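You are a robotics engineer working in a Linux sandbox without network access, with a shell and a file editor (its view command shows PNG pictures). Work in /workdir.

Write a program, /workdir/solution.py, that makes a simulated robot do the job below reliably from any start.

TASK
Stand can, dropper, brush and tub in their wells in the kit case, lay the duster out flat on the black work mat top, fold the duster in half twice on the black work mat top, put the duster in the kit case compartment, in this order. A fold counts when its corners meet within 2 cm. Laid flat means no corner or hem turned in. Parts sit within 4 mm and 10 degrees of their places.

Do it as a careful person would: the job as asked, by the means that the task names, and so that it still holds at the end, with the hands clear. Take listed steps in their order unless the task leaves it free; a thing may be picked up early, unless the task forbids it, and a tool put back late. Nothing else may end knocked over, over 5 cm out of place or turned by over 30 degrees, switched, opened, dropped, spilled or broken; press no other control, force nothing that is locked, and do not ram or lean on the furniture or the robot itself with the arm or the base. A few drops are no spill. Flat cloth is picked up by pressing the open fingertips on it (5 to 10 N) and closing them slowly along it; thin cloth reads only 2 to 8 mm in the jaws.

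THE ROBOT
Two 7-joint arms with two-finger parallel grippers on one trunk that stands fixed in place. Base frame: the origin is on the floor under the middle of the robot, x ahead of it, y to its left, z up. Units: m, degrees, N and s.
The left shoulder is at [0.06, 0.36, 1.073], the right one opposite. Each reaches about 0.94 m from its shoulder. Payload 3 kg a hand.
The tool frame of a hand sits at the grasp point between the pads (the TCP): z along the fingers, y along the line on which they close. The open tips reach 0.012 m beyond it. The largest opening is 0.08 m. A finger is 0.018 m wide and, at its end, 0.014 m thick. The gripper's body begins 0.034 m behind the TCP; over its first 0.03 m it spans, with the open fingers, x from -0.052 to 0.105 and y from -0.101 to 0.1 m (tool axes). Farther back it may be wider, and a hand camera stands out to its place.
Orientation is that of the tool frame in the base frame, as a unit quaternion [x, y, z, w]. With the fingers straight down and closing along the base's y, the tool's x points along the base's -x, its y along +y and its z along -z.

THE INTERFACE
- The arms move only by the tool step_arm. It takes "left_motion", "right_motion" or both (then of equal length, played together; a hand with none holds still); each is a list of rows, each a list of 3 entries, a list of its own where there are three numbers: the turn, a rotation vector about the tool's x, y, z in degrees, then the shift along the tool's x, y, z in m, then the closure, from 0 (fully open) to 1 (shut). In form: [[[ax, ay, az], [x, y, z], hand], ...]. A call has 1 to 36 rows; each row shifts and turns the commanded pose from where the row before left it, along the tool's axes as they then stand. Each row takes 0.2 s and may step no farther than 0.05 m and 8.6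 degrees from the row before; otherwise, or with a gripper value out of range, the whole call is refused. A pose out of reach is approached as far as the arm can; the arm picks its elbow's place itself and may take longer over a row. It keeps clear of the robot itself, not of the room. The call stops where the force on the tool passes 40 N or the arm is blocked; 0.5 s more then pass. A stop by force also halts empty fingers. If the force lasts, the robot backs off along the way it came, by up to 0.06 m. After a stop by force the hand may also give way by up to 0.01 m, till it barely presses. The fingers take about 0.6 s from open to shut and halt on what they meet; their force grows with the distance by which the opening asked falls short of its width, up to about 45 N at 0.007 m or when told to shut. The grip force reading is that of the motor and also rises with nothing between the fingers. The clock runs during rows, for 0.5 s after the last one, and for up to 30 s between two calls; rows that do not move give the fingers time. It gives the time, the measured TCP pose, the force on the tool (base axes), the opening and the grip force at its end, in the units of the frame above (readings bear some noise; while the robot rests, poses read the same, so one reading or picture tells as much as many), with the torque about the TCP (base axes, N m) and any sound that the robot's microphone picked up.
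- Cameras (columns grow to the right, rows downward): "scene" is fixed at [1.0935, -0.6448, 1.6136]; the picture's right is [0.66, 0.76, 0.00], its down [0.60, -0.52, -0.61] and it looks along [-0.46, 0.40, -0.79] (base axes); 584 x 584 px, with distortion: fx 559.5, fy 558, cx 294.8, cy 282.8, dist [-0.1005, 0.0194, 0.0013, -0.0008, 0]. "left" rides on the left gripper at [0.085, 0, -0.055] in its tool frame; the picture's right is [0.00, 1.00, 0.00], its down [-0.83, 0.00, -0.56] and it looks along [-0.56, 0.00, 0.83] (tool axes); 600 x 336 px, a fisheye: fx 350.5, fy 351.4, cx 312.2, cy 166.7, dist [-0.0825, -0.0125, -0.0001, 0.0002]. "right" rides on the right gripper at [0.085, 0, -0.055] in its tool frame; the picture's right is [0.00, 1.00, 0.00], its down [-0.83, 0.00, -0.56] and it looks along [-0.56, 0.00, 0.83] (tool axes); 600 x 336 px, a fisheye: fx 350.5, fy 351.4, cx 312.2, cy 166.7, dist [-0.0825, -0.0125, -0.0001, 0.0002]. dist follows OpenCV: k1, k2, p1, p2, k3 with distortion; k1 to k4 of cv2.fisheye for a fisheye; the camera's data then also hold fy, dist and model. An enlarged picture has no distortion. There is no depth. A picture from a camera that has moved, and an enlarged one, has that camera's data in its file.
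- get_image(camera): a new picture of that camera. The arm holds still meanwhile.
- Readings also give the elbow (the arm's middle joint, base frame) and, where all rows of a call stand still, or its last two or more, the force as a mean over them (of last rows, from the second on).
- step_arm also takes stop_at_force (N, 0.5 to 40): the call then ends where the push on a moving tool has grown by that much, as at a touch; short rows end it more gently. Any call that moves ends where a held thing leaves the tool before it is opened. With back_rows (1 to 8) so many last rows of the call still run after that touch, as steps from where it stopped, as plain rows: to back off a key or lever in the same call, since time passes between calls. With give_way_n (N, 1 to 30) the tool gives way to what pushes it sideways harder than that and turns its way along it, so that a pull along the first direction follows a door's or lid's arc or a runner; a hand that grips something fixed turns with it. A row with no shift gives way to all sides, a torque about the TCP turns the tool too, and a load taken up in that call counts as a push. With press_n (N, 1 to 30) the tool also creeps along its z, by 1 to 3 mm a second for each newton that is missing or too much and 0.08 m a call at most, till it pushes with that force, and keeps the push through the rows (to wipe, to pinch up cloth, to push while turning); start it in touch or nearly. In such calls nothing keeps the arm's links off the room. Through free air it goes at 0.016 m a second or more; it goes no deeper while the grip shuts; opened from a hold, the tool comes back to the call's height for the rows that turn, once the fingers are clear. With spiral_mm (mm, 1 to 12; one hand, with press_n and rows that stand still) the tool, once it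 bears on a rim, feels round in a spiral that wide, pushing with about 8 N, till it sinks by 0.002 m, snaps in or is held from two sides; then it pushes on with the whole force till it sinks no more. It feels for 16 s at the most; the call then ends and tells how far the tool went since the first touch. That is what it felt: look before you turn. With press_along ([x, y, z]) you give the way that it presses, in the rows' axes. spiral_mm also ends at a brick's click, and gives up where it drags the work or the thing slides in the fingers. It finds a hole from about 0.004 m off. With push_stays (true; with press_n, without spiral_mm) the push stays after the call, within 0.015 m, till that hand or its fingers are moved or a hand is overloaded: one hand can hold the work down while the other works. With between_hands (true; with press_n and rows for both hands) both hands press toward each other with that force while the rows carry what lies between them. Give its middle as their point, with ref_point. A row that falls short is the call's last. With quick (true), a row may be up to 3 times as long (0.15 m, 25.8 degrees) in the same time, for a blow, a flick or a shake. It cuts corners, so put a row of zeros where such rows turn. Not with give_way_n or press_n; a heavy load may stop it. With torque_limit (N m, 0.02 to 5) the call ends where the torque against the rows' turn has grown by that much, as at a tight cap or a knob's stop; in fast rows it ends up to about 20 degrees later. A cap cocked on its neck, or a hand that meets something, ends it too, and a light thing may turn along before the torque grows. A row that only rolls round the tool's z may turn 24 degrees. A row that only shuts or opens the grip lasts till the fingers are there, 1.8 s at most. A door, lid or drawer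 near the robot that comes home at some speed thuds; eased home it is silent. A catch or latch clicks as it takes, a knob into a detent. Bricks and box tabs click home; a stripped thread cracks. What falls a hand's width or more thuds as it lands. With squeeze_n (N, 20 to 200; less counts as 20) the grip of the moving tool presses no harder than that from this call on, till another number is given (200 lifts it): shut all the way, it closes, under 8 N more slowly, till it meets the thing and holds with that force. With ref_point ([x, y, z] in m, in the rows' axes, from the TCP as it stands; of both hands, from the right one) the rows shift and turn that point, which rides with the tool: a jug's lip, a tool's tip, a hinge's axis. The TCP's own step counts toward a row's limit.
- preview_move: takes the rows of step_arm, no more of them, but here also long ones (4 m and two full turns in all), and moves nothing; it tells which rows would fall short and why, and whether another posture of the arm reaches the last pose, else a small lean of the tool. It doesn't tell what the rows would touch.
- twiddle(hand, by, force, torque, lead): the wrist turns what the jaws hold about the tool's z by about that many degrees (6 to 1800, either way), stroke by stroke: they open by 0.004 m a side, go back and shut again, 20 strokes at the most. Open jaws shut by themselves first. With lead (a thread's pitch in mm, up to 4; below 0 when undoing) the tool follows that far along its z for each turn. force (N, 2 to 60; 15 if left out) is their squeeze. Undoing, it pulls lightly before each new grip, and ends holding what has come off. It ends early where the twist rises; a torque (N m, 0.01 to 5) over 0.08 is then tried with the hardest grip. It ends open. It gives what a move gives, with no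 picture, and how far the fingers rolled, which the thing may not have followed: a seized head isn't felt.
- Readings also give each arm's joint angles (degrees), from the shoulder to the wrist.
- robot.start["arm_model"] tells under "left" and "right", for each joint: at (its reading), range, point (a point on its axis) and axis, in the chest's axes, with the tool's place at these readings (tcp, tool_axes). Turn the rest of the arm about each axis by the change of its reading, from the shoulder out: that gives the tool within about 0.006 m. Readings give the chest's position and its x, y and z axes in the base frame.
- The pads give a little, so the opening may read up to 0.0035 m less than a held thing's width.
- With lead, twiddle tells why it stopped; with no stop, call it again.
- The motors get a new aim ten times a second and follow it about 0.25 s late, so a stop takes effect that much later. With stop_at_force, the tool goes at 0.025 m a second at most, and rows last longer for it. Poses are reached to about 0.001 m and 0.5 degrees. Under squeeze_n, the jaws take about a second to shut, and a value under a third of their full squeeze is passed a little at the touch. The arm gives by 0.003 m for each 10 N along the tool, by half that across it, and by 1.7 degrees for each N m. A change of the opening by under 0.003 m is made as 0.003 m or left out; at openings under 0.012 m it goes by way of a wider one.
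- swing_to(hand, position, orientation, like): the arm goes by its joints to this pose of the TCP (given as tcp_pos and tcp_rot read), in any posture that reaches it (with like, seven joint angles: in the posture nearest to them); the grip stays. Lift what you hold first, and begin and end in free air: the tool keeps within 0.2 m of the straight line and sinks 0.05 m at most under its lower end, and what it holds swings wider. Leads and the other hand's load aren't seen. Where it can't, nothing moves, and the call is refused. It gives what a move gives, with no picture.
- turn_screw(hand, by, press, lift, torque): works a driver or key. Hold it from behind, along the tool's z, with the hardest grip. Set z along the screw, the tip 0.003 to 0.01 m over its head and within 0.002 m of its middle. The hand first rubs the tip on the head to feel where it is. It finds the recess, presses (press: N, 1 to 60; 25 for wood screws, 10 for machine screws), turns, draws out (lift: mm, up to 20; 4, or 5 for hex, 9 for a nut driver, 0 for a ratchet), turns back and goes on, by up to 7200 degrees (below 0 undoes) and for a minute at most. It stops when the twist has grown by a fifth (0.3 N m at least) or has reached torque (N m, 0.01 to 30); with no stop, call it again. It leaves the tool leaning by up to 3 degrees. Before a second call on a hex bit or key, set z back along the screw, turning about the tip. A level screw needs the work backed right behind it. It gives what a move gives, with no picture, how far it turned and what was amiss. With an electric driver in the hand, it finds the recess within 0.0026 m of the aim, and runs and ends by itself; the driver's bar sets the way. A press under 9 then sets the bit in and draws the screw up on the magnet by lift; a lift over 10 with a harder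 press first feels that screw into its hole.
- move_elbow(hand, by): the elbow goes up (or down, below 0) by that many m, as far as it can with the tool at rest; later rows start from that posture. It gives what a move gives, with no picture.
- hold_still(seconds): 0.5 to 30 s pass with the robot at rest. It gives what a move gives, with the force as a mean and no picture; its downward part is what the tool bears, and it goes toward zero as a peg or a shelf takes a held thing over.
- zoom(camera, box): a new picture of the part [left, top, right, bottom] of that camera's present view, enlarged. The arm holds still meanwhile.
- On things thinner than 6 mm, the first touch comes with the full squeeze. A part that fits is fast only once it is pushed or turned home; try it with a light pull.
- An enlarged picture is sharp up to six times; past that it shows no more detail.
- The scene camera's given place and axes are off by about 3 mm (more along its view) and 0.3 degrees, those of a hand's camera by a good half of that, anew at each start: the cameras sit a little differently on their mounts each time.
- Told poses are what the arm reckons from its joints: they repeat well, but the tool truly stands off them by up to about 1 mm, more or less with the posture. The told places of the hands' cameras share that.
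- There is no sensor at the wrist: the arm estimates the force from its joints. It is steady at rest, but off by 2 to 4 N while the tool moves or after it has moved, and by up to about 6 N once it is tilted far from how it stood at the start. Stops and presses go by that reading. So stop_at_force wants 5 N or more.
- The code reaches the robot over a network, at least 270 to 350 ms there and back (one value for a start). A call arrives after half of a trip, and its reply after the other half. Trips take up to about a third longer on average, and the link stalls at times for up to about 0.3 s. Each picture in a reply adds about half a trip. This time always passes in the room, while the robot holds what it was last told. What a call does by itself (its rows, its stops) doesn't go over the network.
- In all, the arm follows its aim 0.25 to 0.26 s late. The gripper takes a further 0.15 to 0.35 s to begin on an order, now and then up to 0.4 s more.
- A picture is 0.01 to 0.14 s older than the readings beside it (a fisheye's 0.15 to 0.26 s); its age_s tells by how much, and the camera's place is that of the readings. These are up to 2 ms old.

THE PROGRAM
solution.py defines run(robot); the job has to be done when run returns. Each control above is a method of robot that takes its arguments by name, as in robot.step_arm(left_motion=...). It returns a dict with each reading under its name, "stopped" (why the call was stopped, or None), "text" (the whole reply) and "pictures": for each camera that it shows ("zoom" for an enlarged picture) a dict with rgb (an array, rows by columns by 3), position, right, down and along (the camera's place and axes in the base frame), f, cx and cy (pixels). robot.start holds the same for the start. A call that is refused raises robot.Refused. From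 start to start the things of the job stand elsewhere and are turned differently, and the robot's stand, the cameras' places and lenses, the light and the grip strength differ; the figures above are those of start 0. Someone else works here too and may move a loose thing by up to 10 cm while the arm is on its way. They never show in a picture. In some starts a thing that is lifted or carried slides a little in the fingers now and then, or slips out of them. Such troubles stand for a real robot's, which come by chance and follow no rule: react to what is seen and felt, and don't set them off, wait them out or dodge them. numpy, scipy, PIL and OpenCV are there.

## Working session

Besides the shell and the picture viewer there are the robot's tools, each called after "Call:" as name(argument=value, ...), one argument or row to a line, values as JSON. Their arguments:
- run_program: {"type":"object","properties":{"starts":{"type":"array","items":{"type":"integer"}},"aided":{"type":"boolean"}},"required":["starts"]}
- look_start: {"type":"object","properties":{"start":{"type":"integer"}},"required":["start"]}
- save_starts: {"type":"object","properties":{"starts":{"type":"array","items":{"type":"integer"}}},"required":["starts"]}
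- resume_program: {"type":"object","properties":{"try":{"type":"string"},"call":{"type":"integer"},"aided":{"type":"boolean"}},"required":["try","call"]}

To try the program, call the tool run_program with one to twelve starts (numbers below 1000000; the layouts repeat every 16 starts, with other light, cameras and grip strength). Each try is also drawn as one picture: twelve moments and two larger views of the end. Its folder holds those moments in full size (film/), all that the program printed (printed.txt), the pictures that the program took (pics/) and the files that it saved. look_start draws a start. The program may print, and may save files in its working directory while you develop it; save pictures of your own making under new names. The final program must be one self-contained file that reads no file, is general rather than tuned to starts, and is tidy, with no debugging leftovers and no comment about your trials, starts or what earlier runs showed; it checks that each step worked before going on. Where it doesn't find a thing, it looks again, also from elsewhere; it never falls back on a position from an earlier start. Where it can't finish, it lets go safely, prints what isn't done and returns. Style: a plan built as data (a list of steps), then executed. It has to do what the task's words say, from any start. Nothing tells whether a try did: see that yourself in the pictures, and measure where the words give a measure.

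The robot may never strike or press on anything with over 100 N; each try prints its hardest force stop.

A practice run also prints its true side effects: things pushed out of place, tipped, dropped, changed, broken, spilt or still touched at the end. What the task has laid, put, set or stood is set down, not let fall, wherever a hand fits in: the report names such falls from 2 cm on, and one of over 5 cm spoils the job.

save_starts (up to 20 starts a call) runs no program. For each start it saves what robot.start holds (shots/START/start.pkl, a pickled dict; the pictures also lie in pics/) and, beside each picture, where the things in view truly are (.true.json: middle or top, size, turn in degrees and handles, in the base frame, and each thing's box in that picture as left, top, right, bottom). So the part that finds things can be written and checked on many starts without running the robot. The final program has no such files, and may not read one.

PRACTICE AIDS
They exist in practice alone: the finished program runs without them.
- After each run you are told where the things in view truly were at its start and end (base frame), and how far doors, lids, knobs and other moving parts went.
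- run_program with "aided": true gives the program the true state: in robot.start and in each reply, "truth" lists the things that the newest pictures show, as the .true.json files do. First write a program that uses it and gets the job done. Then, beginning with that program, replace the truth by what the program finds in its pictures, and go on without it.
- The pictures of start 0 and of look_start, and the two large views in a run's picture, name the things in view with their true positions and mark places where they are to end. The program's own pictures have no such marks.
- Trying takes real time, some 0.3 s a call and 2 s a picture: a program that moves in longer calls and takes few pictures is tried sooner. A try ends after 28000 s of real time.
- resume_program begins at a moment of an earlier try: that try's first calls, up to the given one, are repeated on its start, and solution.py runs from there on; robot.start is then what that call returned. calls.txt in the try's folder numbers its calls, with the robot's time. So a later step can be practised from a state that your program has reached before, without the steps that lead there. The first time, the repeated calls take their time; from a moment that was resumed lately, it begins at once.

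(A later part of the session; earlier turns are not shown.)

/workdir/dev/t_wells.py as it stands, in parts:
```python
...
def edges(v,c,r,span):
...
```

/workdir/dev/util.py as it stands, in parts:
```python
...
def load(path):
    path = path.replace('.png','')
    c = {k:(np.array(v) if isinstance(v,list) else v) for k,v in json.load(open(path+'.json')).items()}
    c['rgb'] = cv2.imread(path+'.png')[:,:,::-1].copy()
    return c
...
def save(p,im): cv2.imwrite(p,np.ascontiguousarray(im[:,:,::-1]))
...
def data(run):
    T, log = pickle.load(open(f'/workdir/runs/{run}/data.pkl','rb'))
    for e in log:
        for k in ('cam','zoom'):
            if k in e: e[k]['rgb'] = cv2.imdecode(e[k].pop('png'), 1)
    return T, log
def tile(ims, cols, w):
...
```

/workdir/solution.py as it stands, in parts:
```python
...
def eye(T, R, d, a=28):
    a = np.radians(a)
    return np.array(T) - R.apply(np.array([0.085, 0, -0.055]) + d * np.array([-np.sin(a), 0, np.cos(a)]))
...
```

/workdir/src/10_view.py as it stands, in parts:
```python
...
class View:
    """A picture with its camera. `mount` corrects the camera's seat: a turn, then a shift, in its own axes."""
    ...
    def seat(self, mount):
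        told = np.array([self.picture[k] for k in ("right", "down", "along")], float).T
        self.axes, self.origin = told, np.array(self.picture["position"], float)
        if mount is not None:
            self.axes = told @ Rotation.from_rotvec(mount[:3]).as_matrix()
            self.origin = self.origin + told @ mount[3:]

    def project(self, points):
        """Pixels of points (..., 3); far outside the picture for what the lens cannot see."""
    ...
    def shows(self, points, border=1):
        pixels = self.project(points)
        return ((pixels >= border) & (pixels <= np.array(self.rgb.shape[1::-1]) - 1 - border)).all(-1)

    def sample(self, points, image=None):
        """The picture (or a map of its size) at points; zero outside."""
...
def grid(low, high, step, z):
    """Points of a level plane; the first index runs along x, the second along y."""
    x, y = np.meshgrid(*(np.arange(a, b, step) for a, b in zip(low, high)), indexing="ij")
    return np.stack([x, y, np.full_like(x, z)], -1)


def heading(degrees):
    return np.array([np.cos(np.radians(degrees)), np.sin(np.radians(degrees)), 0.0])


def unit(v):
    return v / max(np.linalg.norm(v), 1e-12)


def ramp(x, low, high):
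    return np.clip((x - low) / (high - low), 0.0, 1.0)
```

```bash
cd /workdir; cat > dev/t_col.py <<'EOF'
from util import *
from scipy.spatial.transform import Rotation
import os
exec(open('../src/10_view.py').read())
B={'spray can':[(0.003,0.021,0.018,'red'),(0.024,0.055,0.018,'label'),(0.06,0.08,0.018,'red'),(0.085,0.105,0.0185,'red')],
'swab tub':[(0.003,0.014,0.023,'blue'),(0.018,0.044,0.023,'label'),(0.049,0.064,0.023,'blue'),(0.068,0.077,0.0235,'white')],
'oil dropper':[(0.003,0.01,0.0105,'green'),(0.013,0.027,0.0105,'label'),(0.031,0.04,0.0105,'green'),(0.043,0.046,0.0105,'white'),(0.051,0.058,0.007,'green')],
'dusting brush':[(0.005,0.042,0.014,'brown'),(0.05,0.055,0.0125,'steel'),(0.06,0.088,0.013,'black')]}
from collections import defaultdict
S=defaultdict(list)
def feat(c):
    l=np.log(c+8); return np.r_[l[0]-l[1],l[2]-l[1],l.mean()]
for run in sorted(os.listdir('../runs')):
    if not run.startswith('007'): continue
    T,log=data(run)
    for e in log:
        v=View(e['cam'])
        if e['tag']=='survey':
            M=np.array(T['black work mat top']['top'])
            S['mat'].append(feat(np.median(v.sample(grid(M[:2]-0.1,M[:2]+0.1,0.01,0.742)).reshape(-1,3),0)))
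            S['table'].append(feat(np.median(v.sample(grid(M[:2]+[0.2,-0.1],M[:2]+[0.3,0.1],0.01,0.74)).reshape(-1,3),0)))
        if e['tag']=='dish':
            M=np.array(T['duster']['centre']); c=v.sample(grid(M[:2]-0.08,M[:2]+0.08,0.003,0.755)).reshape(-1,3)
            f=np.array([feat(x) for x in c]); S['yellow']+=list(np.percentile(f,[2,50,98],axis=0))
        for n in B:
            if e['tag'] not in (n,'survey'): continue
            p=np.array(T[n]['centre']); p[2]=0.74
            az=np.degrees(np.arctan2(*(v.origin-p)[1::-1]))
            for z0,z1,r,k in B[n]:
                P=np.array([p+r*heading(az+a)+[0,0,z] for a in np.linspace(-40,40,7) for z in np.linspace(z0,z1,5)])
                if v.shows(P).all(): S[n[:5]+k+e['tag'][:3]].append(feat(np.median(v.sample(P),0)))
for s in range(16):
    v=View(pickle.load(open(f'../shots/{s}/start.pkl','rb'))['pictures']['scene'])
    T={t['name']:t for t in json.load(open(f'../shots/{s}/pics/000_scene.true.json'))['things']}
    M=np.array(T['black work mat top']['top'])
    S['s_mat'].append(feat(np.median(v.sample(grid(M[:2]-0.1,M[:2]+0.1,0.01,0.742)).reshape(-1,3),0)))
    S['s_table'].append(feat(np.median(v.sample(grid(M[:2]+[0.2,-0.1],M[:2]+[0.3,0.1],0.01,0.74)).reshape(-1,3),0)))
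    M=np.array(T['duster']['centre']); c=v.sample(grid(M[:2]-0.06,M[:2]+0.06,0.003,0.755)).reshape(-1,3)
    f=np.array([feat(x) for x in c]); S['s_yellow']+=list(np.percentile(f,[2,50,98],axis=0))
for k in sorted(S):
    a=np.array(S[k]); print(f'{k:16s}',len(a),*[np.percentile(a[:,i],[0,50,100]).round(2) for i in range(3)])
EOF
cd dev; python3 t_col.py
```

```text
dustiblackdus    8 [-0.    0.04  0.09] [-0.08 -0.04  0.02] [3.22 3.49 3.65]
dustiblacksur    8 [-0.13 -0.03  0.04] [-0.12 -0.08  0.01] [3.22 3.34 3.55]
dustibrowndus    7 [0.16 0.2  0.22] [-0.39 -0.37 -0.31] [4.18 4.29 4.47]
dustibrownsur    8 [0.03 0.1  0.17] [-0.38 -0.35 -0.27] [3.84 4.06 4.21]
dustisteeldus    8 [-0.23 -0.17  0.15] [-0.17 -0.11  0.  ] [3.73 4.2  4.4 ]
dustisteelsur    8 [-0.15 -0.09  0.01] [-0.18 -0.13 -0.08] [4.15 4.4  4.47]
mat              8 [-0.08 -0.04 -0.02] [0.03 0.07 0.12] [4.1  4.21 4.33]
oil dgreenoil    22 [-0.91 -0.63  1.5 ] [-0.56 -0.41  0.36] [3.55 3.91 4.35]
oil dgreensur    24 [-0.64 -0.31 -0.1 ] [-0.39 -0.22 -0.02] [3.58 4.19 4.68]
oil dlabeloil    7 [-0.09 -0.03  1.5 ] [-0.12 -0.06  0.37] [3.85 4.42 4.92]
oil dlabelsur    8 [-0.2  -0.14 -0.02] [-0.16 -0.11 -0.07] [4.09 4.34 4.52]
oil dwhiteoil    7 [-0.1  -0.02  1.49] [-0.14 -0.03  0.36] [3.78 4.86 5.23]
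oil dwhitesur    8 [-0.48 -0.09 -0.02] [-0.26 -0.09 -0.03] [3.83 4.65 5.06]
s_mat            16 [-0.11 -0.04  0.  ] [0.01 0.06 0.12] [4.11 4.21 4.43]
s_table          16 [-0.25 -0.19 -0.14] [-0.19 -0.13 -0.08] [4.8  4.93 5.13]
s_yellow         48 [0.06 0.18 0.34] [-1.5  -0.85 -0.31] [3.31 4.64 5.2 ]
spraylabelspr    6 [-0.08 -0.01  0.05] [-0.11 -0.07 -0.03] [4.21 4.78 5.01]
spraylabelsur    8 [-0.08 -0.03  0.02] [-0.12 -0.07 -0.02] [4.43 4.61 4.84]
sprayredspr      22 [0.53 0.95 1.57] [-0.21 -0.14  0.35] [3.55 3.83 4.09]
sprayredsur      24 [0.17 0.72 1.35] [-0.24 -0.11  0.22] [3.61 3.93 4.16]
swab bluesur     16 [-0.49 -0.39 -0.18] [0.04 0.27 0.37] [3.69 4.06 4.35]
swab blueswa     10 [-0.64 -0.5  -0.46] [0.32 0.42 0.5 ] [3.76 3.98 4.15]
swab labelsur    8 [-0.16 -0.09 -0.03] [-0.09 -0.04 -0.02] [4.19 4.66 4.83]
swab labelswa    5 [-0.07 -0.06 -0.01] [-0.07 -0.02  0.06] [4.68 4.77 4.92]
swab whitesur    8 [-0.09 -0.01  0.02] [-0.04 -0.01  0.05] [4.52 4.9  5.23]
swab whiteswa    8 [-0.05 -0.    0.02] [-0.06 -0.02  0.02] [4.67 4.77 4.9 ]
table            8 [-0.24 -0.2  -0.18] [-0.17 -0.13 -0.08] [4.75 4.87 4.98]
yellow           24 [0.13 0.19 0.29] [-1.14 -0.93 -0.46] [3.8  4.48 4.8 ]
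```

```bash
cd /workdir; cat > src/00_head.py <<'EOF'
"""Pack the cleaning kit: stand four parts in their wells, spread the duster, fold it twice and stow it."""
from dataclasses import dataclass

import cv2
import numpy as np
from scipy import ndimage
from scipy.optimize import least_squares
from scipy.spatial.transform import Rotation

UP = np.array([0.0, 0.0, 1.0])

# ---------------------------------------------------------------- what the things are like (m)

TABLE_Z = 0.740
MAT_Z = 0.742
MAT_SIDE = 0.34
BENCH = ((0.45, -0.85), (1.15, 0.45))       # the stretch of table within the arms' range

# The case's frame: origin in the middle of the row of wells, x away from the compartment.
CASE_FLOOR_Z, CASE_BLOCK_Z, CASE_RIM_Z = 0.744, 0.7695, 0.774
CASE_OUTLINE = ((-0.217, -0.103), (0.039, 0.103))
CASE_BLOCK = ((-0.035, -0.099), (0.035, 0.099))
CASE_COMPARTMENT = ((-0.212, -0.099), (-0.036, 0.099))


@dataclass(frozen=True)
class Part:
    """A round part. Heights count from its foot."""
    name: str
    rings: tuple        # (height, radius) at each corner of its outline and each change of colour
    bands: tuple        # (from, to, colour)
    grip_height: float
    grip_width: float
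    well_y: float
    well_radius: float

    @property
    def height(self):
        return self.rings[-1][0]

    @property
    def radius(self):
        return max(r for _, r in self.rings)

    def radius_at(self, height):
        return np.interp(height, *zip(*self.rings))


CAN = Part("can", ((0, .018), (.022, .018), (.0574, .018), (.0826, .0185), (.106, .0185), (.108, .0172)),
           ((.004, .019, "red"), (.025, .054, "label"), (.061, .104, "red")), 0.094, 0.037, 0.0715, 0.0194)
DROPPER = Part("dropper", ((0, .0105), (.011, .0105), (.0288, .0105), (.0418, .0105), (.045, .0105), (.0496, .007),
                           (.0588, .007), (.062, .003), (.074, .0017)),
               ((.002, .009, "leaf"), (.013, .027, "label"), (.031, .040, "leaf"), (.043, .047, "label"),
                (.051, .060, "leaf")), 0.060, 0.014, 0.0265, 0.0114)
BRUSH = Part("brush", ((0, .014), (.035, .014), (.048, .0122), (.0566, .0125), (.084, .0143), (.091, .0105)),
             ((.005, .042, "wood"), (.062, .088, "black")), 0.079, 0.028, -0.0145, 0.0149)
TUB = Part("tub", ((0, .0232), (.016, .0232), (.0464, .0232), (.0664, .0236), (.078, .0236)),
           ((.003, .013, "blue"), (.019, .043, "label"), (.049, .063, "blue"), (.069, .077, "label")),
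           0.066, 0.047, -0.0685, 0.0244)
PARTS = (CAN, DROPPER, BRUSH, TUB)


EOF
cat > src/20_find.py <<'EOF'


# Each colour is a box in (log red/green, log blue/green, log brightness).
COLOURS = {
    "red": ((0.42, 9), (-0.45, 9), (0, 9)),
    "blue": ((-9, -0.22), (0.16, 9), (0, 9)),
    "leaf": ((-9, -0.36), (-9, -0.15), (0, 9)),
    "wood": ((0.03, 0.38), (-0.62, -0.20), (3.5, 9)),
    "black": ((-0.22, 0.22), (-0.22, 0.22), (0, 3.85)),
    "label": ((-0.16, 0.14), (-0.18, 0.16), (4.1, 9)),
    "table": ((-0.34, -0.10), (-0.27, -0.02), (4.2, 9)),
    "mat": ((-0.15, 0.07), (-0.03, 0.20), (3.5, 4.65)),
    "yellow": ((0.0, 0.46), (-9, -0.30), (3.0, 9)),
}


def colour_map(view, colour):
    """How well each pixel fits a colour, from 0 to 1."""
    logs = np.log(cv2.GaussianBlur(view.rgb, (0, 0), 0.7) + 8)
    features = (logs[..., 0] - logs[..., 1], logs[..., 2] - logs[..., 1], logs.mean(-1))
    fit = np.ones(logs.shape[:2], np.float32)
    for value, (low, high), soft in zip(features, COLOURS[colour], (0.05, 0.05, 0.15)):
        fit *= ramp(value, low - soft, low + soft) * (1 - ramp(value, high - soft, high + soft))
    return fit


# ---------------------------------------------------------------- the case and the mat

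@dataclass
class Frame:
    """A level frame on the table."""
    origin: np.ndarray
    yaw: float

    def to_base(self, x, y, z):
        x, y = np.asarray(x)[..., None], np.asarray(y)[..., None]
        return np.r_[self.origin, z] + x * heading(self.yaw) + y * heading(self.yaw + 90)

    def from_base(self, points):
        offset = np.asarray(points)[..., :2] - self.origin
        return np.stack([offset @ heading(self.yaw)[:2], offset @ heading(self.yaw + 90)[:2]], -1)


def within(xy, box, margin=0.0):
    return ((xy >= np.add(box[0], margin)) & (xy <= np.subtract(box[1], margin))).all(-1)


def match_pattern(view, image, z, pattern, radius, yaws, step):
    """The frame at which a level pattern (values and mask over its own x, y) fits an image best, and the fit."""
    plane = grid(np.subtract(BENCH[0], 0.1), np.add(BENCH[1], 0.1), step, z)
    flat = view.sample(plane, image)
    cells = grid((-radius, -radius), (radius + step / 2, radius + step / 2), step, z)
    middle = len(cells) // 2
    best = (None, -1.0)
    for yaw in yaws:
        values, mask = pattern(Frame(np.zeros(2), yaw).from_base(cells))
        mask = mask.astype(np.float32) / mask.sum()
        values = values - (values * mask).sum()
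        values = (values / np.sqrt((values ** 2 * mask).sum()) * mask).astype(np.float32)
        product, mean, square = (cv2.matchTemplate(a, b, cv2.TM_CCORR)
                                 for a, b in ((flat, values), (flat, mask), (flat ** 2, mask)))
        fit = product / np.sqrt(np.maximum(square - mean ** 2, 0) + 0.003)
        i, j = np.unravel_index(fit.argmax(), fit.shape)
        if fit[i, j] > best[1]:
            best = (Frame(plane[i + middle, j + middle, :2], float(yaw)), float(fit[i, j]))
    return best


def find_case(view):
    """The case, roughly, by its pale block with the four dark wells."""
    def pattern(xy):
        values = within(xy, CASE_BLOCK).astype(float)
        for part in PARTS:
            values[np.hypot(xy[..., 0], xy[..., 1] - part.well_y) < part.well_radius] = 0
        return values, within(xy, ((-0.075, -0.103), CASE_OUTLINE[1]))

    brightness = np.log(view.rgb.mean(-1) + 8)
    case, fit = match_pattern(view, brightness, CASE_BLOCK_Z, pattern, 0.132, range(-180, 180, 6), 0.003)
    return case if fit > 0.45 else None


def find_mat(view):
    """The mat, roughly: a dark square on the green table."""
    def pattern(xy):
        size = np.abs(xy).max(-1)
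        return (size < MAT_SIDE / 2).astype(float), (size < MAT_SIDE / 2 + 0.02) & (size > MAT_SIDE / 2 - 0.04)

    darkness = colour_map(view, "mat") - colour_map(view, "table")
    mat, fit = match_pattern(view, darkness, MAT_Z, pattern, 0.272, range(-45, 45, 3), 0.004)
    return mat if fit > 0.5 else None


def edge_offsets(view, points, normals, span, rising=False):
    """How far along each normal the clearest edge lies, and its strength (zero where none is seen)."""
    offsets = np.linspace(-span, span, 61)
    lines = points[:, None] + normals[:, None] * offsets[:, None]
    slope = ndimage.gaussian_filter1d(np.sqrt(view.sample(lines)), 0.0004 / (span / 30), axis=1, order=1,
                                      mode="nearest") / (span / 30) * 0.001
    strength = slope.sum(-1) / np.sqrt(3) if rising else np.linalg.norm(slope, axis=-1)
    peak = (strength * (1 - 0.5 * (offsets / span) ** 2)).argmax(1)
    seen = view.shows(lines).all(1) & (peak > 1) & (peak < len(offsets) - 2)
    return offsets[peak], np.where(seen, strength[np.arange(len(points)), peak], 0.0)


def fit_wells(views, case, wells=PARTS, mount=None):
    """Fit the case to the wells' rims; without a known mount, fit the camera's seat as well."""
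    around = np.array([heading(a) for a in range(0, 360, 6)])
    start = np.r_[case.origin, np.radians(case.yaw), CASE_BLOCK_Z, np.zeros(6) if mount is None else mount]
    spread = np.r_[0.02, 0.02, 0.1, 0.0005, np.repeat([0.003, 0.002], 3) * (1 if mount is None else 1e-3)]

    def centres(x):
        for view in views:
            view.seat(x[4:])
        return Frame(x[:2], np.degrees(x[2])).to_base(np.zeros(len(wells)), [p.well_y for p in wells], x[3])

    def misfit(scaled):
        x = start + scaled * spread
        middles, errors = centres(x), [3 * scaled]
        for view, k, local in rays:
            ray = local @ view.axes.T
            hits = view.origin + ray * (x[3] - view.origin[2]) / ray[:, 2:]
            errors.append((np.linalg.norm(hits - middles[k], axis=1) - wells[k].well_radius) / 0.0005)
        return np.concatenate(errors)

    scaled = np.zeros(len(start))
    for span in (0.007, 0.004, 0.002):
        middles, rays = centres(start + scaled * spread), []
        for view in views:
            for k, part in enumerate(wells):
                rim = middles[k] + around * part.well_radius
                offset, strength = edge_offsets(view, rim, around, span, rising=True)
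                rays.append((view, k, ((rim + around * offset[:, None] - view.origin) @ view.axes)[strength > 0.3]))
        scaled = least_squares(misfit, scaled, loss="soft_l1").x
    x = start + scaled * spread
    on_rim = (np.abs(misfit(scaled)[len(start):]) < 1).sum() / (len(around) * len(views) * len(wells))
    return Frame(x[:2], np.degrees(x[2])), x[4:], on_rim


# ---------------------------------------------------------------- the parts

def part_scores(view, part, feet, axis):
    """How well the part's coloured bands fit the picture with its foot at each of `feet`."""
    facing = view.origin - feet
    facing -= (facing @ axis)[:, None] * axis
    facing /= np.linalg.norm(facing, axis=1, keepdims=True)
    side = np.cross(axis, facing)
    maps = {colour: colour_map(view, colour) for colour in {band[2] for band in part.bands}}
    logs, seen_bands = np.zeros(len(feet)), np.zeros(len(feet))
    for low, high, colour in part.bands:
        heights = np.linspace(low, high, 3)
        spine = feet[:, None, None] + heights[:, None, None] * axis
        radii = part.radius_at(heights)[:, None, None]
        angles = np.radians([-55, -20, 20, 55])[:, None]
        skin = spine + radii * (np.cos(angles) * facing[:, None, None] + np.sin(angles) * side[:, None, None])
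        fit = view.sample(skin, maps[colour]).mean((1, 2))
        if colour == "label":
            fit = ramp(fit, -0.2, 0.6)
        else:
            beside = spine + (radii + 0.005) * np.array([-1, 1])[:, None] * side[:, None, None]
            fit = fit * (1 - 0.9 * view.sample(beside, maps[colour]).mean((1, 2)))
        seen = view.shows(skin).all((1, 2))
        logs += np.where(seen, np.log(fit + 0.02), np.log(0.4))
        seen_bands += seen & (colour != "label")
    return np.where(seen_bands > 0, np.exp(logs / len(part.bands)), 0.0)


def find_part(view, part, around, reach, z=TABLE_Z):
    """The foot of the part standing within `reach` of a place, or None."""
    foot = np.asarray(around)
    for half, step in ((reach, 0.004), (0.006, 0.001)):
        feet = grid(foot[:2] - half, foot[:2] + half, step, z).reshape(-1, 3)
        feet = feet[view.shows(feet + UP * part.height / 2)]
        if not len(feet):
            return None
        scores = part_scores(view, part, feet, UP)
        foot = feet[scores.argmax()]
    return feet[scores >= 0.93 * scores.max()].mean(0) if scores.max() > 0.45 else None


def part_outline(view, part, foot, axis):
    """Points of the part's visible rings and sides, with the directions across them."""
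    facing = view.origin - foot
    facing = unit(facing - facing @ axis * axis)
    side = np.cross(axis, facing)
    points, tangents = [], []
    for height, radius in part.rings:
        top_seen = height == part.height and (view.origin - foot) @ axis > height
        for a in np.radians(np.arange(-174, 180, 12) if top_seen else np.arange(-66, 67, 12)):
            points.append(foot + height * axis + radius * (np.cos(a) * facing + np.sin(a) * side))
            tangents.append(np.cos(a) * side - np.sin(a) * facing)
    distance = (view.origin - foot) @ facing
    for height in np.arange(0.003, part.height - 0.003, 0.002):
        radius = part.radius_at(height)
        lean = radius / distance
        for sign in (-1, 1):
            points.append(foot + height * axis + radius * (lean * facing + sign * np.sqrt(1 - lean ** 2) * side))
            tangents.append(axis)
    points = np.array(points)
    normals = np.cross(tangents, points - view.origin)
    return points, normals / np.linalg.norm(normals, axis=1, keepdims=True)


def fit_part(view, part, foot, axis, shift=(0.01, 0.01, 0.0005), lean=0.001, spans=(0.004, 0.002, 0.001)):
    """Refine a part's foot and axis by its edges. `shift` and `lean` tell how far they may be off."""
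    first_foot, first_axis = foot, axis
    stiffness = 1 / np.r_[shift, [lean] * 3]
    for span in spans:
        points, normals = part_outline(view, part, foot, axis)
        offset, strength = edge_offsets(view, points, normals, span)
        pivot = foot + axis * part.grip_height
        moved = np.r_[pivot - first_foot - first_axis * part.grip_height, np.cross(first_axis, axis)]
        rows = np.c_[normals, np.cross(points - pivot, normals)]
        change = np.zeros(6)
        for scale in span * np.array([1, 0.5, 0.25, 0.2, 0.2]):
            weight = ramp(strength, 0.2, 1.2) / (1 + ((rows @ change - offset) / scale) ** 2) / 0.001 ** 2
            change = np.linalg.solve(rows.T * weight @ rows + np.diag(stiffness ** 2),
                                     rows.T * weight @ offset - stiffness ** 2 * moved)
        axis = Rotation.from_rotvec(change[3:]).apply(axis)
        foot = pivot + change[:3] - axis * part.grip_height
    on_edge = (np.abs(rows @ change - offset) < 0.0005) & (strength > 0.3)
    return foot, axis, on_edge.sum() / max(view.shows(points).sum(), 30)
EOF
cat > dev/lib.py <<'EOF'
import glob, os, time
from util import load, plane, save, data, tile, pickle, json
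for f in sorted(glob.glob('/workdir/src/[0-8]*.py')): exec(compile(open(f).read(), f, 'exec'))
NAMES={'can':'spray can','dropper':'oil dropper','brush':'dusting brush','tub':'swab tub'}
def dots(im, v, P, c=(0,255,255), r=1):
    for q in v.project(np.reshape(P,(-1,3))):
        if q[0]>-100: cv2.circle(im,(int(q[0]*16),int(q[1]*16)),r*16,c,-1,cv2.LINE_AA,4)
    return im
EOF
cd dev; cat > t_find.py <<'EOF'
from lib import *
for s in range(16):
    v=View(pickle.load(open(f'../shots/{s}/start.pkl','rb'))['pictures']['scene'])
    T={t['name']:t for t in json.load(open(f'../shots/{s}/pics/000_scene.true.json'))['things']}
    t0=time.time(); c=find_case(v); m=find_mat(v)
    out=[]
    for p in PARTS:
        f=find_part(v,p,c.origin,0.4)
        out.append(None if f is None else ((f[:2]-T[NAMES[p.name]]['centre'][:2])*1e3).round())
    print(s, ((c.origin-T['kit case compartment']['top'][:2]-[0.124,0])*1e3).round(), c.yaw, ((m.origin-T['black work mat top']['top'][:2])*1e3).round(), m.yaw, *out, round(time.time()-t0,1))
ims=[]
for run in sorted(os.listdir('../runs')):
    if not run.startswith('007'): continue
    T,log=data(run); c0=np.array(T['kit case compartment']['top'])[:2]+[0.124,0]
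    V=[View(e['zoom']) for e in log if e['tag']=='well']
    c=find_case(V[0]); case,mount,q=fit_wells(V,c)
    print(run,((c.origin-c0)*1e3).round(1),((case.origin-c0)*1e3).round(1),round(case.yaw,2),round(q,2))
    sv=View(log[0]['cam'],mount)
    for p in PARTS:
        tr=np.array(T[NAMES[p.name]]['centre'][:2])
        f=find_part(sv,p,c.origin,0.4)
        e=[e for e in log if e['tag']==NAMES[p.name]][0]
        v=View(e['cam'],mount); f2=find_part(v,p,tr,0.12); z=View(e['zoom'],mount)
        if f2 is None: print('   ',p.name,'not found'); continue
        f3,a,q=fit_part(z,p,f2,UP)
        f4,a4,q4=fit_part(z,p,f2,UP,(0.003,)*3,0.05)
        print('   ',p.name, None if f is None else ((f[:2]-tr)*1e3).round(), ((f2[:2]-tr)*1e3).round(1), ((f3-np.r_[tr,0.74])*1e3).round(1), round(q,2), '| free',((f4-f3)*1e3).round(1),np.degrees(a4[:2]).round(1), round(q4,2))
        ims.append(dots(e['zoom']['rgb'].copy(),z,part_outline(z,p,f3,a)[0]))
save('/tmp/a.png',tile(ims[4:8]+ims[-8:-4],4,400))
EOF
python3 t_find.py
```

```text
Traceback (most recent call last):
  File "/workdir/dev/t_find.py", line 5, in <module>
    t0=time.time(); c=find_case(v); m=find_mat(v)
                      ~~~~~~~~~^^^
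  File "/workdir/src/20_find.py", line 78, in find_case
    case, fit = match_pattern(view, brightness, CASE_BLOCK_Z, pattern, 0.132, range(-180, 180, 6), 0.003)
                ~~~~~~~~~~~~~^^^^^^^^^^^^^^^^^^^^^^^^^^^^^^^^^^^^^^^^^^^^^^^^^^^^^^^^^^^^^^^^^^^^^^^^^^^^
  File "/workdir/src/20_find.py", line 60, in match_pattern
    product, mean, square = (cv2.matchTemplate(a, b, cv2.TM_CCORR)
    ^^^^^^^^^^^^^^^^^^^^^
  File "/workdir/src/20_find.py", line 60, in <genexpr>
    product, mean, square = (cv2.matchTemplate(a, b, cv2.TM_CCORR)
                             ~~~~~~~~~~~~~~~~~^^^^^^^^^^^^^^^^^^^^
cv2.error: OpenCV(4.12.0) /io/opencv/modules/imgproc/src/templmatch.cpp:1168: error: (-215:Assertion failed) (depth == CV_8U || depth == CV_32F) && type == _templ.type() && _img.dims() <= 2 in function 'matchTemplate'
```

View /tmp/a.png

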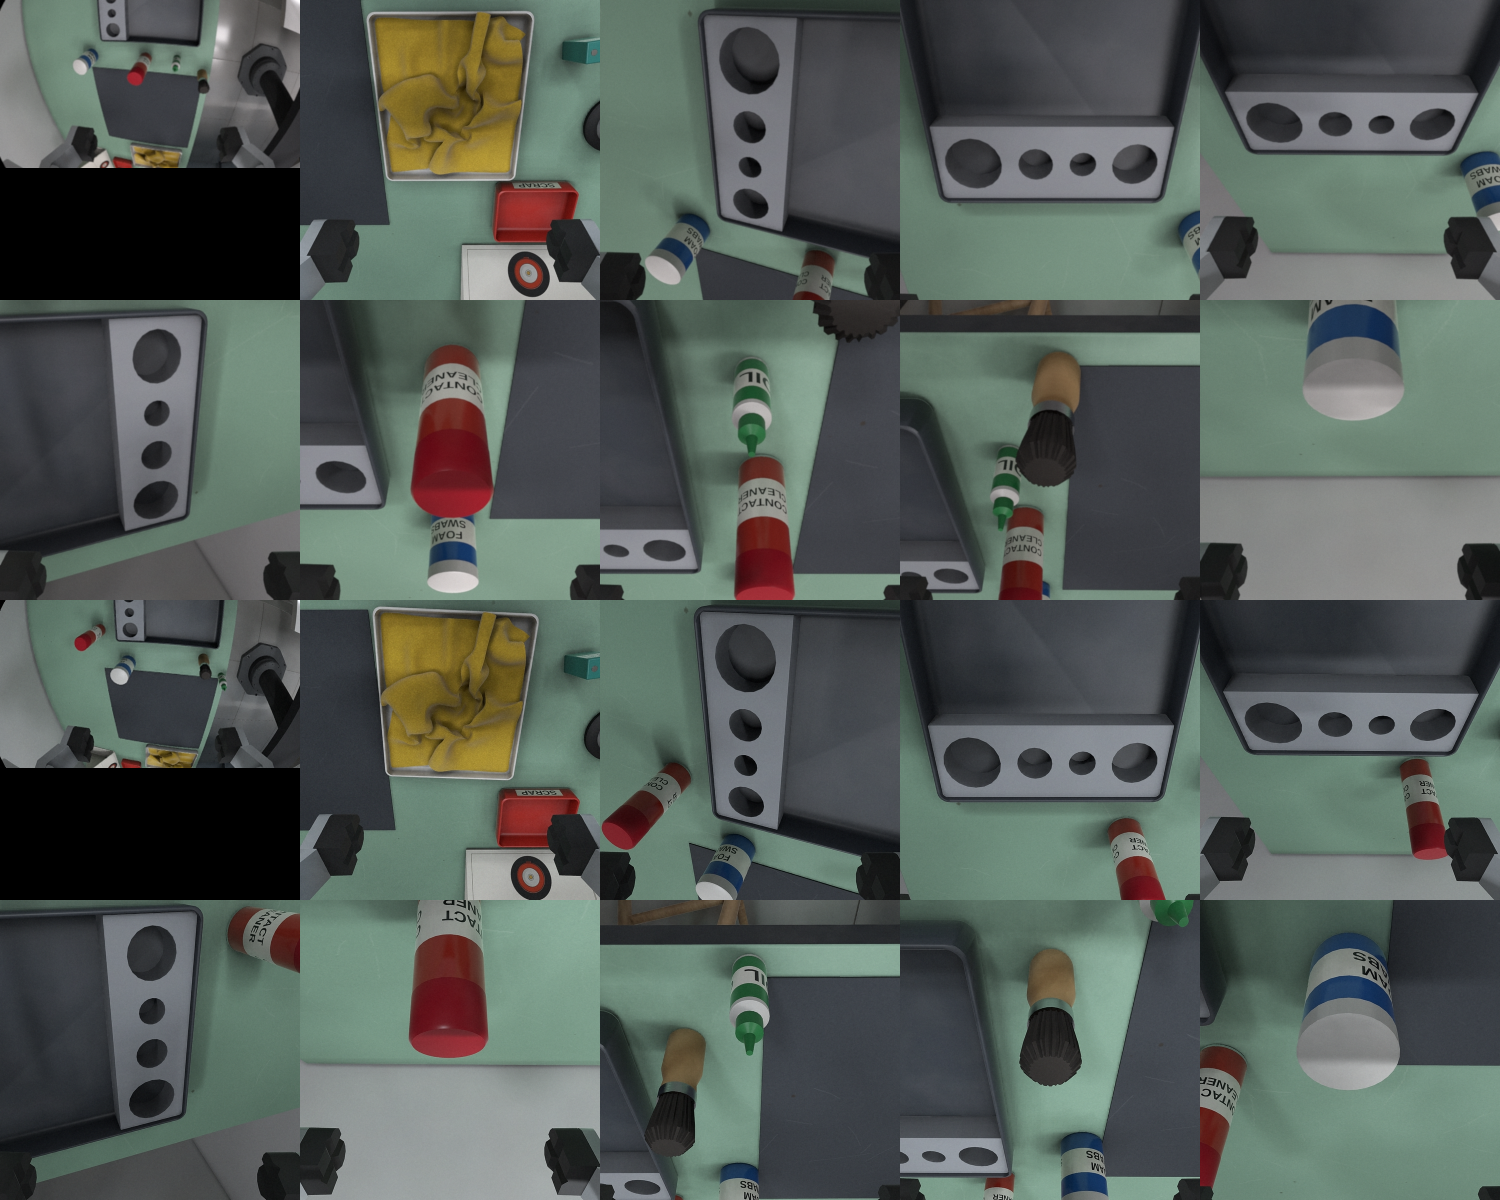

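```bash
cd /workdir; sed -i 's|mask = mask.astype(np.float32) / mask.sum()|mask = (mask / mask.sum()).astype(np.float32)|' src/20_find.py; cd dev; python3 t_find.py
```

```text
0 [-11.   1.] 0.0 [-8.  1.] 0.0 [-42.  14.] None [-11.   3.] None 2.8
1 [ -7. -13.] 0.0 [-6. -9.] 0.0 [ -8. -18.] [ -9. -17.] [-10. -15.] [ -6. -13.] 2.9
2 [ -2. -10.] 0.0 [ -4. -17.] 0.0 [-3. -8.] [ -4. -10.] [ -3. -10.] [ -7. -10.] 3.7
3 [ -5. -16.] 0.0 [-4. -9.] 0.0 [ -3. -19.] [ -9. -20.] [ -7. -16.] [ -5. -16.] 3.9
4 [  7. -10.] 0.0 [ 4. -5.] 0.0 [  6. -12.] [  3. -12.] [  5. -11.] [ 6. -8.] 4.0
5 [-5.  8.] 0.0 [-4.  7.] 0.0 [-5.  1.] [-5.  0.] [-4.  3.] [-5.  4.] 4.2
6 [-2.  5.] 0.0 [-4. 11.] 0.0 [-1.  9.] [-9. 13.] [-8. 12.] [-4.  9.] 3.2
7 [1. 5.] 0.0 [0. 3.] 0.0 [-1.  1.] [-3.  0.] [-0.  1.] [1. 2.] 4.3
8 [ 1. -1.] 0.0 [ 0. -1.] 0.0 [2. 3.] [2. 2.] [-0.  1.] [3. 1.] 2.8
9 [-5.  7.] 0.0 [-4.  5.] 0.0 [-4. 10.] [-5.  9.] [-5.  7.] [-6.  6.] 3.6
10 [ 1. 14.] 0.0 [ 0. 15.] 0.0 [ 3. 18.] [ 1. 16.] [ 0. 16.] [ 5. 15.] 3.1
11 [ 4. -7.] 0.0 [ 4. -1.] 0.0 [  2. -10.] [  1. -10.] [ 3. -7.] [ 3. -7.] 3.7
12 [ 1. -7.] 0.0 [ 4. -1.] 0.0 [ -1. -12.] [  0. -11.] [ 1. -8.] [-1. -5.] 3.4
13 [  1. -10.] 0.0 [ 4. -9.] 0.0 [  0. -12.] [  1. -10.] [ 2. -9.] [ 3. -9.] 3.7
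14 [-2.  2.] 0.0 [ 0. -1.] 0.0 [-3.  4.] [-4.  4.] [-2.  0.] [2. 1.] 3.6
15 [ 4. -7.] 0.0 [ 4. -5.] 0.0 [  1. -10.] [ 1. -9.] [  2. -11.] [ 3. -8.] 3.7
007_start0 [1. 1.] [-0.8  0.5] 0.16 1.0
    can [-1. 33.] [-1.1 -2.1] [-1.3 -0.9 -0.1] 0.83 | free [ 0.7 -0.1 -1.4] [-0.   0.1] 0.86
    dropper [-1.  1.] [-0.2 -1.4] [-0.5 -0.4 -0.2] 0.82 | free [ 2.   0.  -2.2] [-0.9 -0. ] 0.94
    brush [-1.  0.] [ 0.2 -1.2] [-0.8 -0.7  0. ] 0.73 | free [ 0.6  0.1 -2.2] [ 0.3 -0.1] 0.68
    tub [-1. -2.] [ 4.9 -1.3] [ 2.1 -0.9  0. ] 0.58 | free [-2.5 -0.   3.7] [2.9 0.5] 0.72
007_start1 [-1. -1.] [1.1 0.2] -0.06 0.99
    can [19. 34.] [ 1.7 -1.4] [ 1.6 -0.8 -0.1] 0.84 | free [ 0.5 -0.2 -1. ] [0.1 0.1] 0.89
    dropper None [ 1.8 -1.2] [ 1.7 -0.7 -0.2] 0.89 | free [ 1.5 -0.1 -1.5] [-0.7  0.2] 0.92
    brush [2. 0.] [ 2.9 -0.9] [ 2.9 -1.8 -0. ] 0.49 | free [-0.5  5.5 -1. ] [ 0.4 -4.6] 0.69
    tub [ 4. -1.] [ 6.4 -0.8] [ 0.   0.1 -0.3] 0.86 | free [ 3.4  0.8 -1.7] [-1.1 -0.8] 0.94
007_start10 [ 1. -1.] [ 0.4 -0.3] -0.09 1.0
    can [15. 31.] [ 1.3 -2.5] [ 1.3 -0.9 -0.1] 0.85 | free [ 0.7 -0.5 -1. ] [-0.1  0.4] 0.91
    dropper [3. 0.] [ 5.5 -1.5] [ 1.5 -0.9 -0.1] 0.75 | free [ 3.5 -0.1 -2.7] [-0.9  0.1] 0.93
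    brush [1. 1.] [ 1.7 -0.6] [ 0.4 -0.4  0. ] 0.73 | free [ 0.6  0.1 -2.2] [ 0.5 -0.1] 0.74
    tub None [1.  0.4] [ 0.8 -0.2 -0.1] 0.65 | free [ 1.   2.4 -0.8] [-1.  -2.6] 0.85
007_start12 [1. 2.] [0.2 0.6] 0.17 1.0
    can [20. 30.] [ 1.6 -1.4] [ 1.2 -0.5 -0.1] 0.84 | free [ 0.6 -0.5 -1.1] [0.  0.4] 0.88
    dropper not found
    brush [2. 2.] [ 7.  -0.6] [ 8.8 -0.   0. ] 0.47 | free [0.5 1.1 1. ] [-1.2 -1.4] 0.47
    tub [ 3. -1.] [0.  0.5] [-0.5  0.2 -0.2] 0.8 | free [ 1.8  0.3 -1.3] [-1.1 -0.2] 0.89
007_start14 [-2. -1.] [ 0.4 -0.3] -0.16 1.0
    can [23. 36.] [ 1.8 -1.2] [ 0.4 -0.2 -0.2] 0.83 | free [ 1.3  0.2 -2. ] [-0.1 -0.2] 0.88
    dropper [2. 2.] [ 2.3 -0.7] [ 2.1 -0.2 -0.2] 0.93 | free [ 1.1 -0.  -1.1] [-0.5  0. ] 0.96
    brush [ 2. -0.] [ 1.7 -0.6] [ 0.5 -0.6 -0. ] 0.76 | free [ 0.6  0.  -2.1] [ 0.5 -0. ] 0.75
    tub [ 1. -0.] [ 0.3 -0.5] [ 0.1 -0.4 -0.2] 0.69 | free [ 2.2 -0.5 -2. ] [-1.3  0.5] 0.85
007_start6 [1. 2.] [-0.3  1.1] 0.2 1.0
    can [3. 0.] [24.5  0.6] [22.  -0.1  0. ] 0.5 | free [-9.6  3.2  2.6] [ 4.5 -1.8] 0.46
    dropper None [-1.   0.3] [ 0.   0.4 -0.2] 0.81 | free [ 1.7 -0.1 -1.5] [-0.9  0.1] 0.87
    brush [-0.  1.] [ 1.  -0.5] [0.  0.1 0. ] 0.73 | free [ 0.1 -0.  -1.1] [0.7 0.1] 0.72
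    tub [ 2. -1.] [-0.2 -0.2] [-0.9 -0.1 -0.2] 0.85 | free [ 2.6 -0.8 -1.4] [-1.4  0.8] 0.87
007_start7 [1. 2.] [0.5 1.3] -0.17 1.0
    can [4. 1.] [24.4  0.2] [18.5 -0.9  0. ] 0.55 | free [-6.   0.5  1.9] [ 4.5 -0.8] 0.46
    dropper [1. 3.] [1.8 0.4] [ 1.8  1.  -0.2] 0.82 | free [ 1.8  0.  -1.7] [-0.9 -0.1] 0.92
    brush [0. 7.] [1.5 1. ] [ 0.3  1.4 -0. ] 0.67 | free [ 0.6 -0.  -1.8] [0.3 0.1] 0.67
    tub [3. 0.] [0.7 0.6] [-0.5  0.6 -0.2] 0.8 | free [ 1.9 -0.5 -1.1] [-1.   0.5] 0.86
007_start9 [-2. -2.] [-1.2 -0.4] -0.01 1.0
    can [22. 30.] [ 0.7 -2.3] [ 0.2 -1.1 -0.1] 0.84 | free [ 0.2 -0.4 -0.8] [0.2 0.3] 0.9
    dropper None [-1. -1.] [-0.4 -0.9 -0.2] 0.8 | free [ 1.5  0.1 -1.5] [-0.7 -0.1] 0.92
    brush [1. 1.] [ 1.1 -1.6] [-0.5 -1.1 -0.1] 0.72 | free [ 0.7  0.  -2.3] [ 0.6 -0. ] 0.69
    tub [-0. -3.] [ 5.2 -2.8] [ 7.5 -1.8  0.1] 0.4 | free [-9.2  1.3  3.9] [ 3.7 -0.9] 0.64
```

```bash
cd /workdir; python3 - <<'EOF'
import re
s=open('src/20_find.py').read()
a=s.index('def part_scores'); b=s.index('def find_part')
s=s[:a]+'''def part_scores(view, maps, part, feet, axis):
    """How well the part's colours fit the picture with its foot at each of `feet`, from 0 to 1."""
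    sight = view.origin - feet - axis * part.height / 2
    sight /= np.linalg.norm(sight, axis=1, keepdims=True)
    steep = sight @ axis
    facing = sight - steep[:, None] * axis
    facing /= np.linalg.norm(facing, axis=1, keepdims=True) + 1e-9
    side = np.cross(axis, facing)

    def points(heights, radii, angles):
        h, r, a = (v.reshape(-1, 1) for v in np.broadcast_arrays(heights, radii, np.radians(angles)))
        return feet[:, None] + h * axis + r * (np.cos(a) * facing[:, None] + np.sin(a) * side[:, None])

    top = part.rings[-1][1]
    patches = [(part.bands[-1][2], points(part.height, 0.7 * top, np.arange(0, 360, 60)),
                points(part.height, top + 0.005, [120, 180, 240]), np.pi * top ** 2 * np.maximum(steep, 0))]
    for low, high, colour in part.bands:
        heights = np.linspace(low, high, 3)[:, None]
        radii = part.radius_at(heights)
        patches.append((colour, points(heights, radii, [-55, -20, 20, 55]), points(heights, radii + 0.005, [-90, 90]),
                        2 * radii.mean() * (high - low) * np.sqrt(1 - steep ** 2)))
    logs, total = 0.0, 1e-9
    for colour, skin, beside, area in patches:
        fit = view.sample(skin, maps[colour]).mean(1)
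        if colour == "label":
            fit = ramp(fit, -0.1, 0.7)
        fit = fit * (1 - (0.3 if colour == "label" else 0.9) * view.sample(beside, maps[colour]).mean(1))
        logs = logs + np.sqrt(area) * np.log(fit + 0.03)
        total = total + np.sqrt(area)
    return np.exp(logs / total)


def part_maps(view, part):
    return {colour: colour_map(view, colour) for colour in {band[2] for band in part.bands}}


'''+s[b:]
s=s.replace('''    foot = np.asarray(around)
''','''    foot, maps = np.asarray(around), part_maps(view, part)
''').replace('part_scores(view, part, feet, UP)','part_scores(view, maps, part, feet, UP)')
open('src/20_find.py','w').write(s)
EOF
cd dev; cat > t_rings.py <<'EOF'
from lib import *
import dataclasses
D={p.name:[] for p in PARTS}
for run in sorted(os.listdir('../runs')):
    if not run.startswith('007'): continue
    T,log=data(run); c0=np.array(T['kit case compartment']['top'])[:2]+[0.124,0]
    V=[View(e['zoom']) for e in log if e['tag']=='well']
    case,mount,q=fit_wells(V,Frame(c0,0))
    for p in PARTS:
        t=T[NAMES[p.name]]; tr=np.r_[t['centre'][:2]+case.origin-c0,t['foot_top_z'][0]]
        vs=[View(e['zoom'],mount) for e in log if e['tag'] in (NAMES[p.name],'well')]
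        vs=[v for v in vs if v.shows(tr+UP*p.height) and v.shows(tr+UP*0.03)]
        D[p.name].append((vs,tr))
for p in PARTS:
    R=np.array(p.rings)
    for span in (0.003,0.0015,0.001):
        q=dataclasses.replace(p,rings=tuple(map(tuple,R)))
        rows=[];b=[];n=len(R);m=len(D[p.name])
        for k,(vs,tr) in enumerate(D[p.name]):
            for v in vs:
                P,N=part_outline(v,q,tr,UP); o,s=edge_offsets(v,P,N,span)
                for x,nn,oo,ss in zip(P,N,o,s):
                    if ss<0.5: continue
                    r=np.zeros(2*n+2*m); h=x[2]-tr[2]; rad=unit((x-tr)*[1,1,0])
                    j=np.argmin(abs(R[:,0]-h))
                    if abs(R[j,0]-h)<1e-9: r[j]=nn[2]; r[n+j]=nn@rad
                    else:
                        for j in range(n): r[n+j]=np.interp(h,R[:,0],np.eye(n)[j])*(nn@rad)
                    r[2*n+2*k:2*n+2*k+2]=nn[:2]; rows.append(r); b.append(oo)
        A=np.array(rows);b=np.array(b);x=np.zeros(A.shape[1])
        pr=np.r_[np.full(n,0.3),np.full(n,0.3),np.full(2*m,8)]
        for it in range(8):
            w=1/(1+((A@x-b)/(span/4))**2); x=np.linalg.solve(A.T*w@A+np.diag(pr),A.T*w@b)
        R=R+np.c_[x[:n],x[n:2*n]]
    print(p.name,[tuple(map(float,r)) for r in R.round(4)],(x[2*n:]*1e3).round(1))
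EOF
python3 t_rings.py; python3 t_find.py | cut -c1-130 | grep -v "^007" | awk 'NR<=16 && /None/ || NR==1 || NR>16'
```

```text
can [(0.0019, 0.018), (0.0244, 0.0178), (0.0588, 0.0177), (0.0833, 0.0182), (0.1085, 0.0185), (0.1076, 0.0171)] [-0.2 -0.4 -0.2 -0.4 -0.1 -0.3  0.  -0.4 -0.5  0.  -0.2  0.1  0.3 -0.3
  0.1 -0.3]
dropper [(0.0022, 0.01), (0.0129, 0.0096), (0.031, 0.01), (0.043, 0.0101), (0.0432, 0.0103), (0.0507, 0.0068), (0.0594, 0.007), (0.0626, 0.0029), (0.0735, 0.0015)] [-0.6 -0.4 -0.3 -0.4 -0.2 -0.1 -0.2  0.2 -0.5  0.1 -0.4 -0.4 -0.  -0.3
 -0.3 -0.3]
brush [(-0.0007, 0.014), (0.0301, 0.0139), (0.047, 0.0111), (0.0559, 0.0115), (0.0827, 0.0147), (0.0894, 0.0098)] [-0.1 -0.5  0.  -0.  -0.2 -0.1  0.2 -0.4 -0.1 -0.2  0.1 -0.5 -0.2  0.
  0.3 -0.4]
tub [(-0.0003, 0.0228), (0.018, 0.0223), (0.0458, 0.0227), (0.0647, 0.0234), (0.0764, 0.0238)] [-0.6 -0.2  0.1  0.   0.1  0.  -0.3 -0.1 -0.3 -0.  -0.  -0.3 -0.1 -0.1
 -0.3 -0.3]
0 [-11.   1.] 0.0 [-8.  1.] 0.0 [-12.   4.] None [-6. -2.] None 3.1
4 [  7. -10.] 0.0 [ 4. -5.] 0.0 [  6. -10.] [  3. -11.] None [ 4. -9.] 2.9
7 [1. 5.] 0.0 [0. 3.] 0.0 [-1.  1.] None [3. 3.] [-1.  3.] 3.5
13 [  1. -10.] 0.0 [ 4. -9.] 0.0 [  1. -12.] None [ -3. -19.] [ 2. -9.] 2.6
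    can [-1.  2.] [-1.2 -1.7] [-1.3 -0.9 -0.1] 0.83 | free [ 0.7 -0.1 -1.4] [-0.   0.1] 0.86
    dropper [-1.  0.] [-1.  -1.5] [-0.5 -0.4 -0.2] 0.81 | free [ 1.9  0.  -1.9] [-1. -0.] 0.94
    brush [ 1. -7.] [-3.  -0.6] [-0.9 -0.7  0. ] 0.71 | free [ 0.3  0.1 -1.3] [-0.1 -0.1] 0.66
    tub not found
    can [3. 3.] [ 2.3 -1.7] [ 1.6 -0.8 -0.1] 0.85 | free [ 0.5 -0.1 -1.1] [0.1 0.1] 0.88
    dropper None [ 1.2 -1. ] [ 1.7 -0.7 -0.2] 0.89 | free [ 1.4 -0.2 -1.3] [-0.8  0.2] 0.92
    brush None [ 0.5 -0.1] [ 2.6 -0.4 -0. ] 0.43 | free [-0.6  4.1 -0.3] [ 0.2 -4.6] 0.69
    tub not found
    can [3. 2.] [ 1.3 -2.2] [ 1.3 -0.9 -0.1] 0.84 | free [ 0.7 -0.5 -1. ] [-0.1  0.4] 0.91
    dropper not found
    brush [ 5. -4.] [-1.5 -1.7] [ 0.4 -0.4  0. ] 0.73 | free [ 0.3  0.1 -1.2] [ 0.2 -0.1] 0.68
    tub [4. 1.] [0.6 0.1] [ 0.8 -0.2 -0.1] 0.61 | free [ 0.8  2.5 -0.6] [-0.9 -2.7] 0.87
    can [2. 3.] [ 1.9 -1. ] [ 1.2 -0.5 -0.1] 0.83 | free [ 0.6 -0.5 -1.2] [0.  0.4] 0.88
    dropper not found
    brush [-5. -6.] [ 3.1 -0.5] [ 1.2 -0.1  0. ] 0.59 | free [ 3.1 -0.  -2.9] [-0.7 -0. ] 0.69
    tub [ 2. -0.] [0.1 0.3] [-0.4  0.2 -0.2] 0.8 | free [ 1.4  0.  -1.2] [-0.9  0. ] 0.9
    can [3. 1.] [ 0.9 -1.4] [ 0.4 -0.2 -0.2] 0.82 | free [ 1.3  0.1 -1.9] [-0.2 -0.1] 0.84
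    dropper [1. 1.] [ 2.3 -0.7] [ 2.1 -0.2 -0.2] 0.93 | free [ 1.1 -0.  -1.1] [-0.5  0. ] 0.96
    brush [ 5. -5.] [-1.3 -0.7] [ 0.5 -0.6 -0. ] 0.74 | free [ 0.3 -0.  -1.3] [0.1 0. ] 0.74
    tub [ 2. -2.] [ 0.4 -0.4] [ 0.1 -0.4 -0.2] 0.69 | free [ 2.  -0.4 -2. ] [-1.2  0.5] 0.83
    can [2. 0.] [1.8 0.5] [ 0.6  1.  -0.2] 0.84 | free [ 1.   0.5 -0.8] [-0.1 -0.3] 0.84
    dropper None [-1.2 -0.2] [ 0.   0.4 -0.2] 0.8 | free [ 1.6 -0.1 -1.4] [-0.8  0.2] 0.89
    brush [ 2. -5.] [-5.8 -1.4] [-2.7  0.1 -0.1] 0.62 | free [-1.3  0.1 -0.1] [ 0.6 -0.3] 0.6
    tub [ 2. -1.] [-0.3 -0.8] [-0.9 -0.1 -0.2] 0.85 | free [ 2.5 -0.8 -1.4] [-1.4  0.8] 0.87
    can [4. 1.] [2.3 0.4] [ 1.6  0.9 -0.2] 0.86 | free [ 1.1 -0.  -0.7] [-0.3  0. ] 0.83
    dropper [1. 3.] [1.5 0.5] [ 1.8  1.  -0.2] 0.81 | free [ 1.8  0.  -1.6] [-1.  -0.1] 0.91
    brush [ 5. -0.] [-0.7  1. ] [ 0.3  1.4 -0. ] 0.67 | free [ 0.3 -0.  -1.1] [0.1 0.1] 0.62
    tub [3. 1.] [0.6 0.5] [-0.5  0.6 -0.2] 0.8 | free [ 1.9 -0.5 -1.1] [-1.   0.5] 0.87
    can [0. 2.] [ 1.5 -2.1] [ 0.1 -1.1 -0.1] 0.84 | free [ 0.2 -0.3 -0.8] [0.3 0.2] 0.89
    dropper None [-1.  -1.5] [-0.4 -0.9 -0.2] 0.81 | free [ 1.5  0.1 -1.6] [-0.7 -0.1] 0.92
    brush [ 3. -8.] [-7.3 -3.6] [-3.  -1.2 -0.1] 0.68 | free [2.  0.2 0.4] [-2.1 -0.5] 0.65
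    tub not found
```

```bash
cd /workdir/dev; cat > t_prof.py <<'EOF'
from lib import *
cols=[]
for p in PARTS:
    strips=[]
    for run in sorted(os.listdir('../runs')):
        if not run.startswith('007'): continue
        T,log=data(run); c0=np.array(T['kit case compartment']['top'])[:2]+[0.124,0]
        V=[View(e['zoom']) for e in log if e['tag']=='well']
        case,mount,q=fit_wells(V,Frame(c0,0))
        t=T[NAMES[p.name]]; tr=np.r_[t['centre'][:2]+case.origin-c0,t['foot_top_z'][0]]
        v=[View(e['zoom'],mount) for e in log if e['tag']==NAMES[p.name]][0]
        f=unit((v.origin-tr)*[1,1,0]); s=np.cross(UP,f)
        h=np.arange(0.115,-0.005,-0.0002)[:,None,None]; a=np.radians(np.linspace(-30,30,36))[None,:,None]
        strips.append(v.sample(tr+h*UP+p.radius_at(h)*(np.cos(a)*f+np.sin(a)*s)))
    im=np.hstack(strips+[np.zeros((600,30,3))]).clip(0,255).astype(np.uint8)
    for hh,r in p.rings: im[int(round((0.115-hh)/0.0002)),::4]=(255,255,0)
    for k in range(12): cv2.putText(im,str(k*10),(290,int((0.115-k*0.01)/0.0002)+4),0,0.35,(255,255,255)); im[int(round((0.115-k*0.01)/0.0002)),282:290]=255
    cols.append(im)
save('/tmp/a.png',np.hstack(cols))
EOF
python3 t_prof.py
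```

```text
(no output)
```

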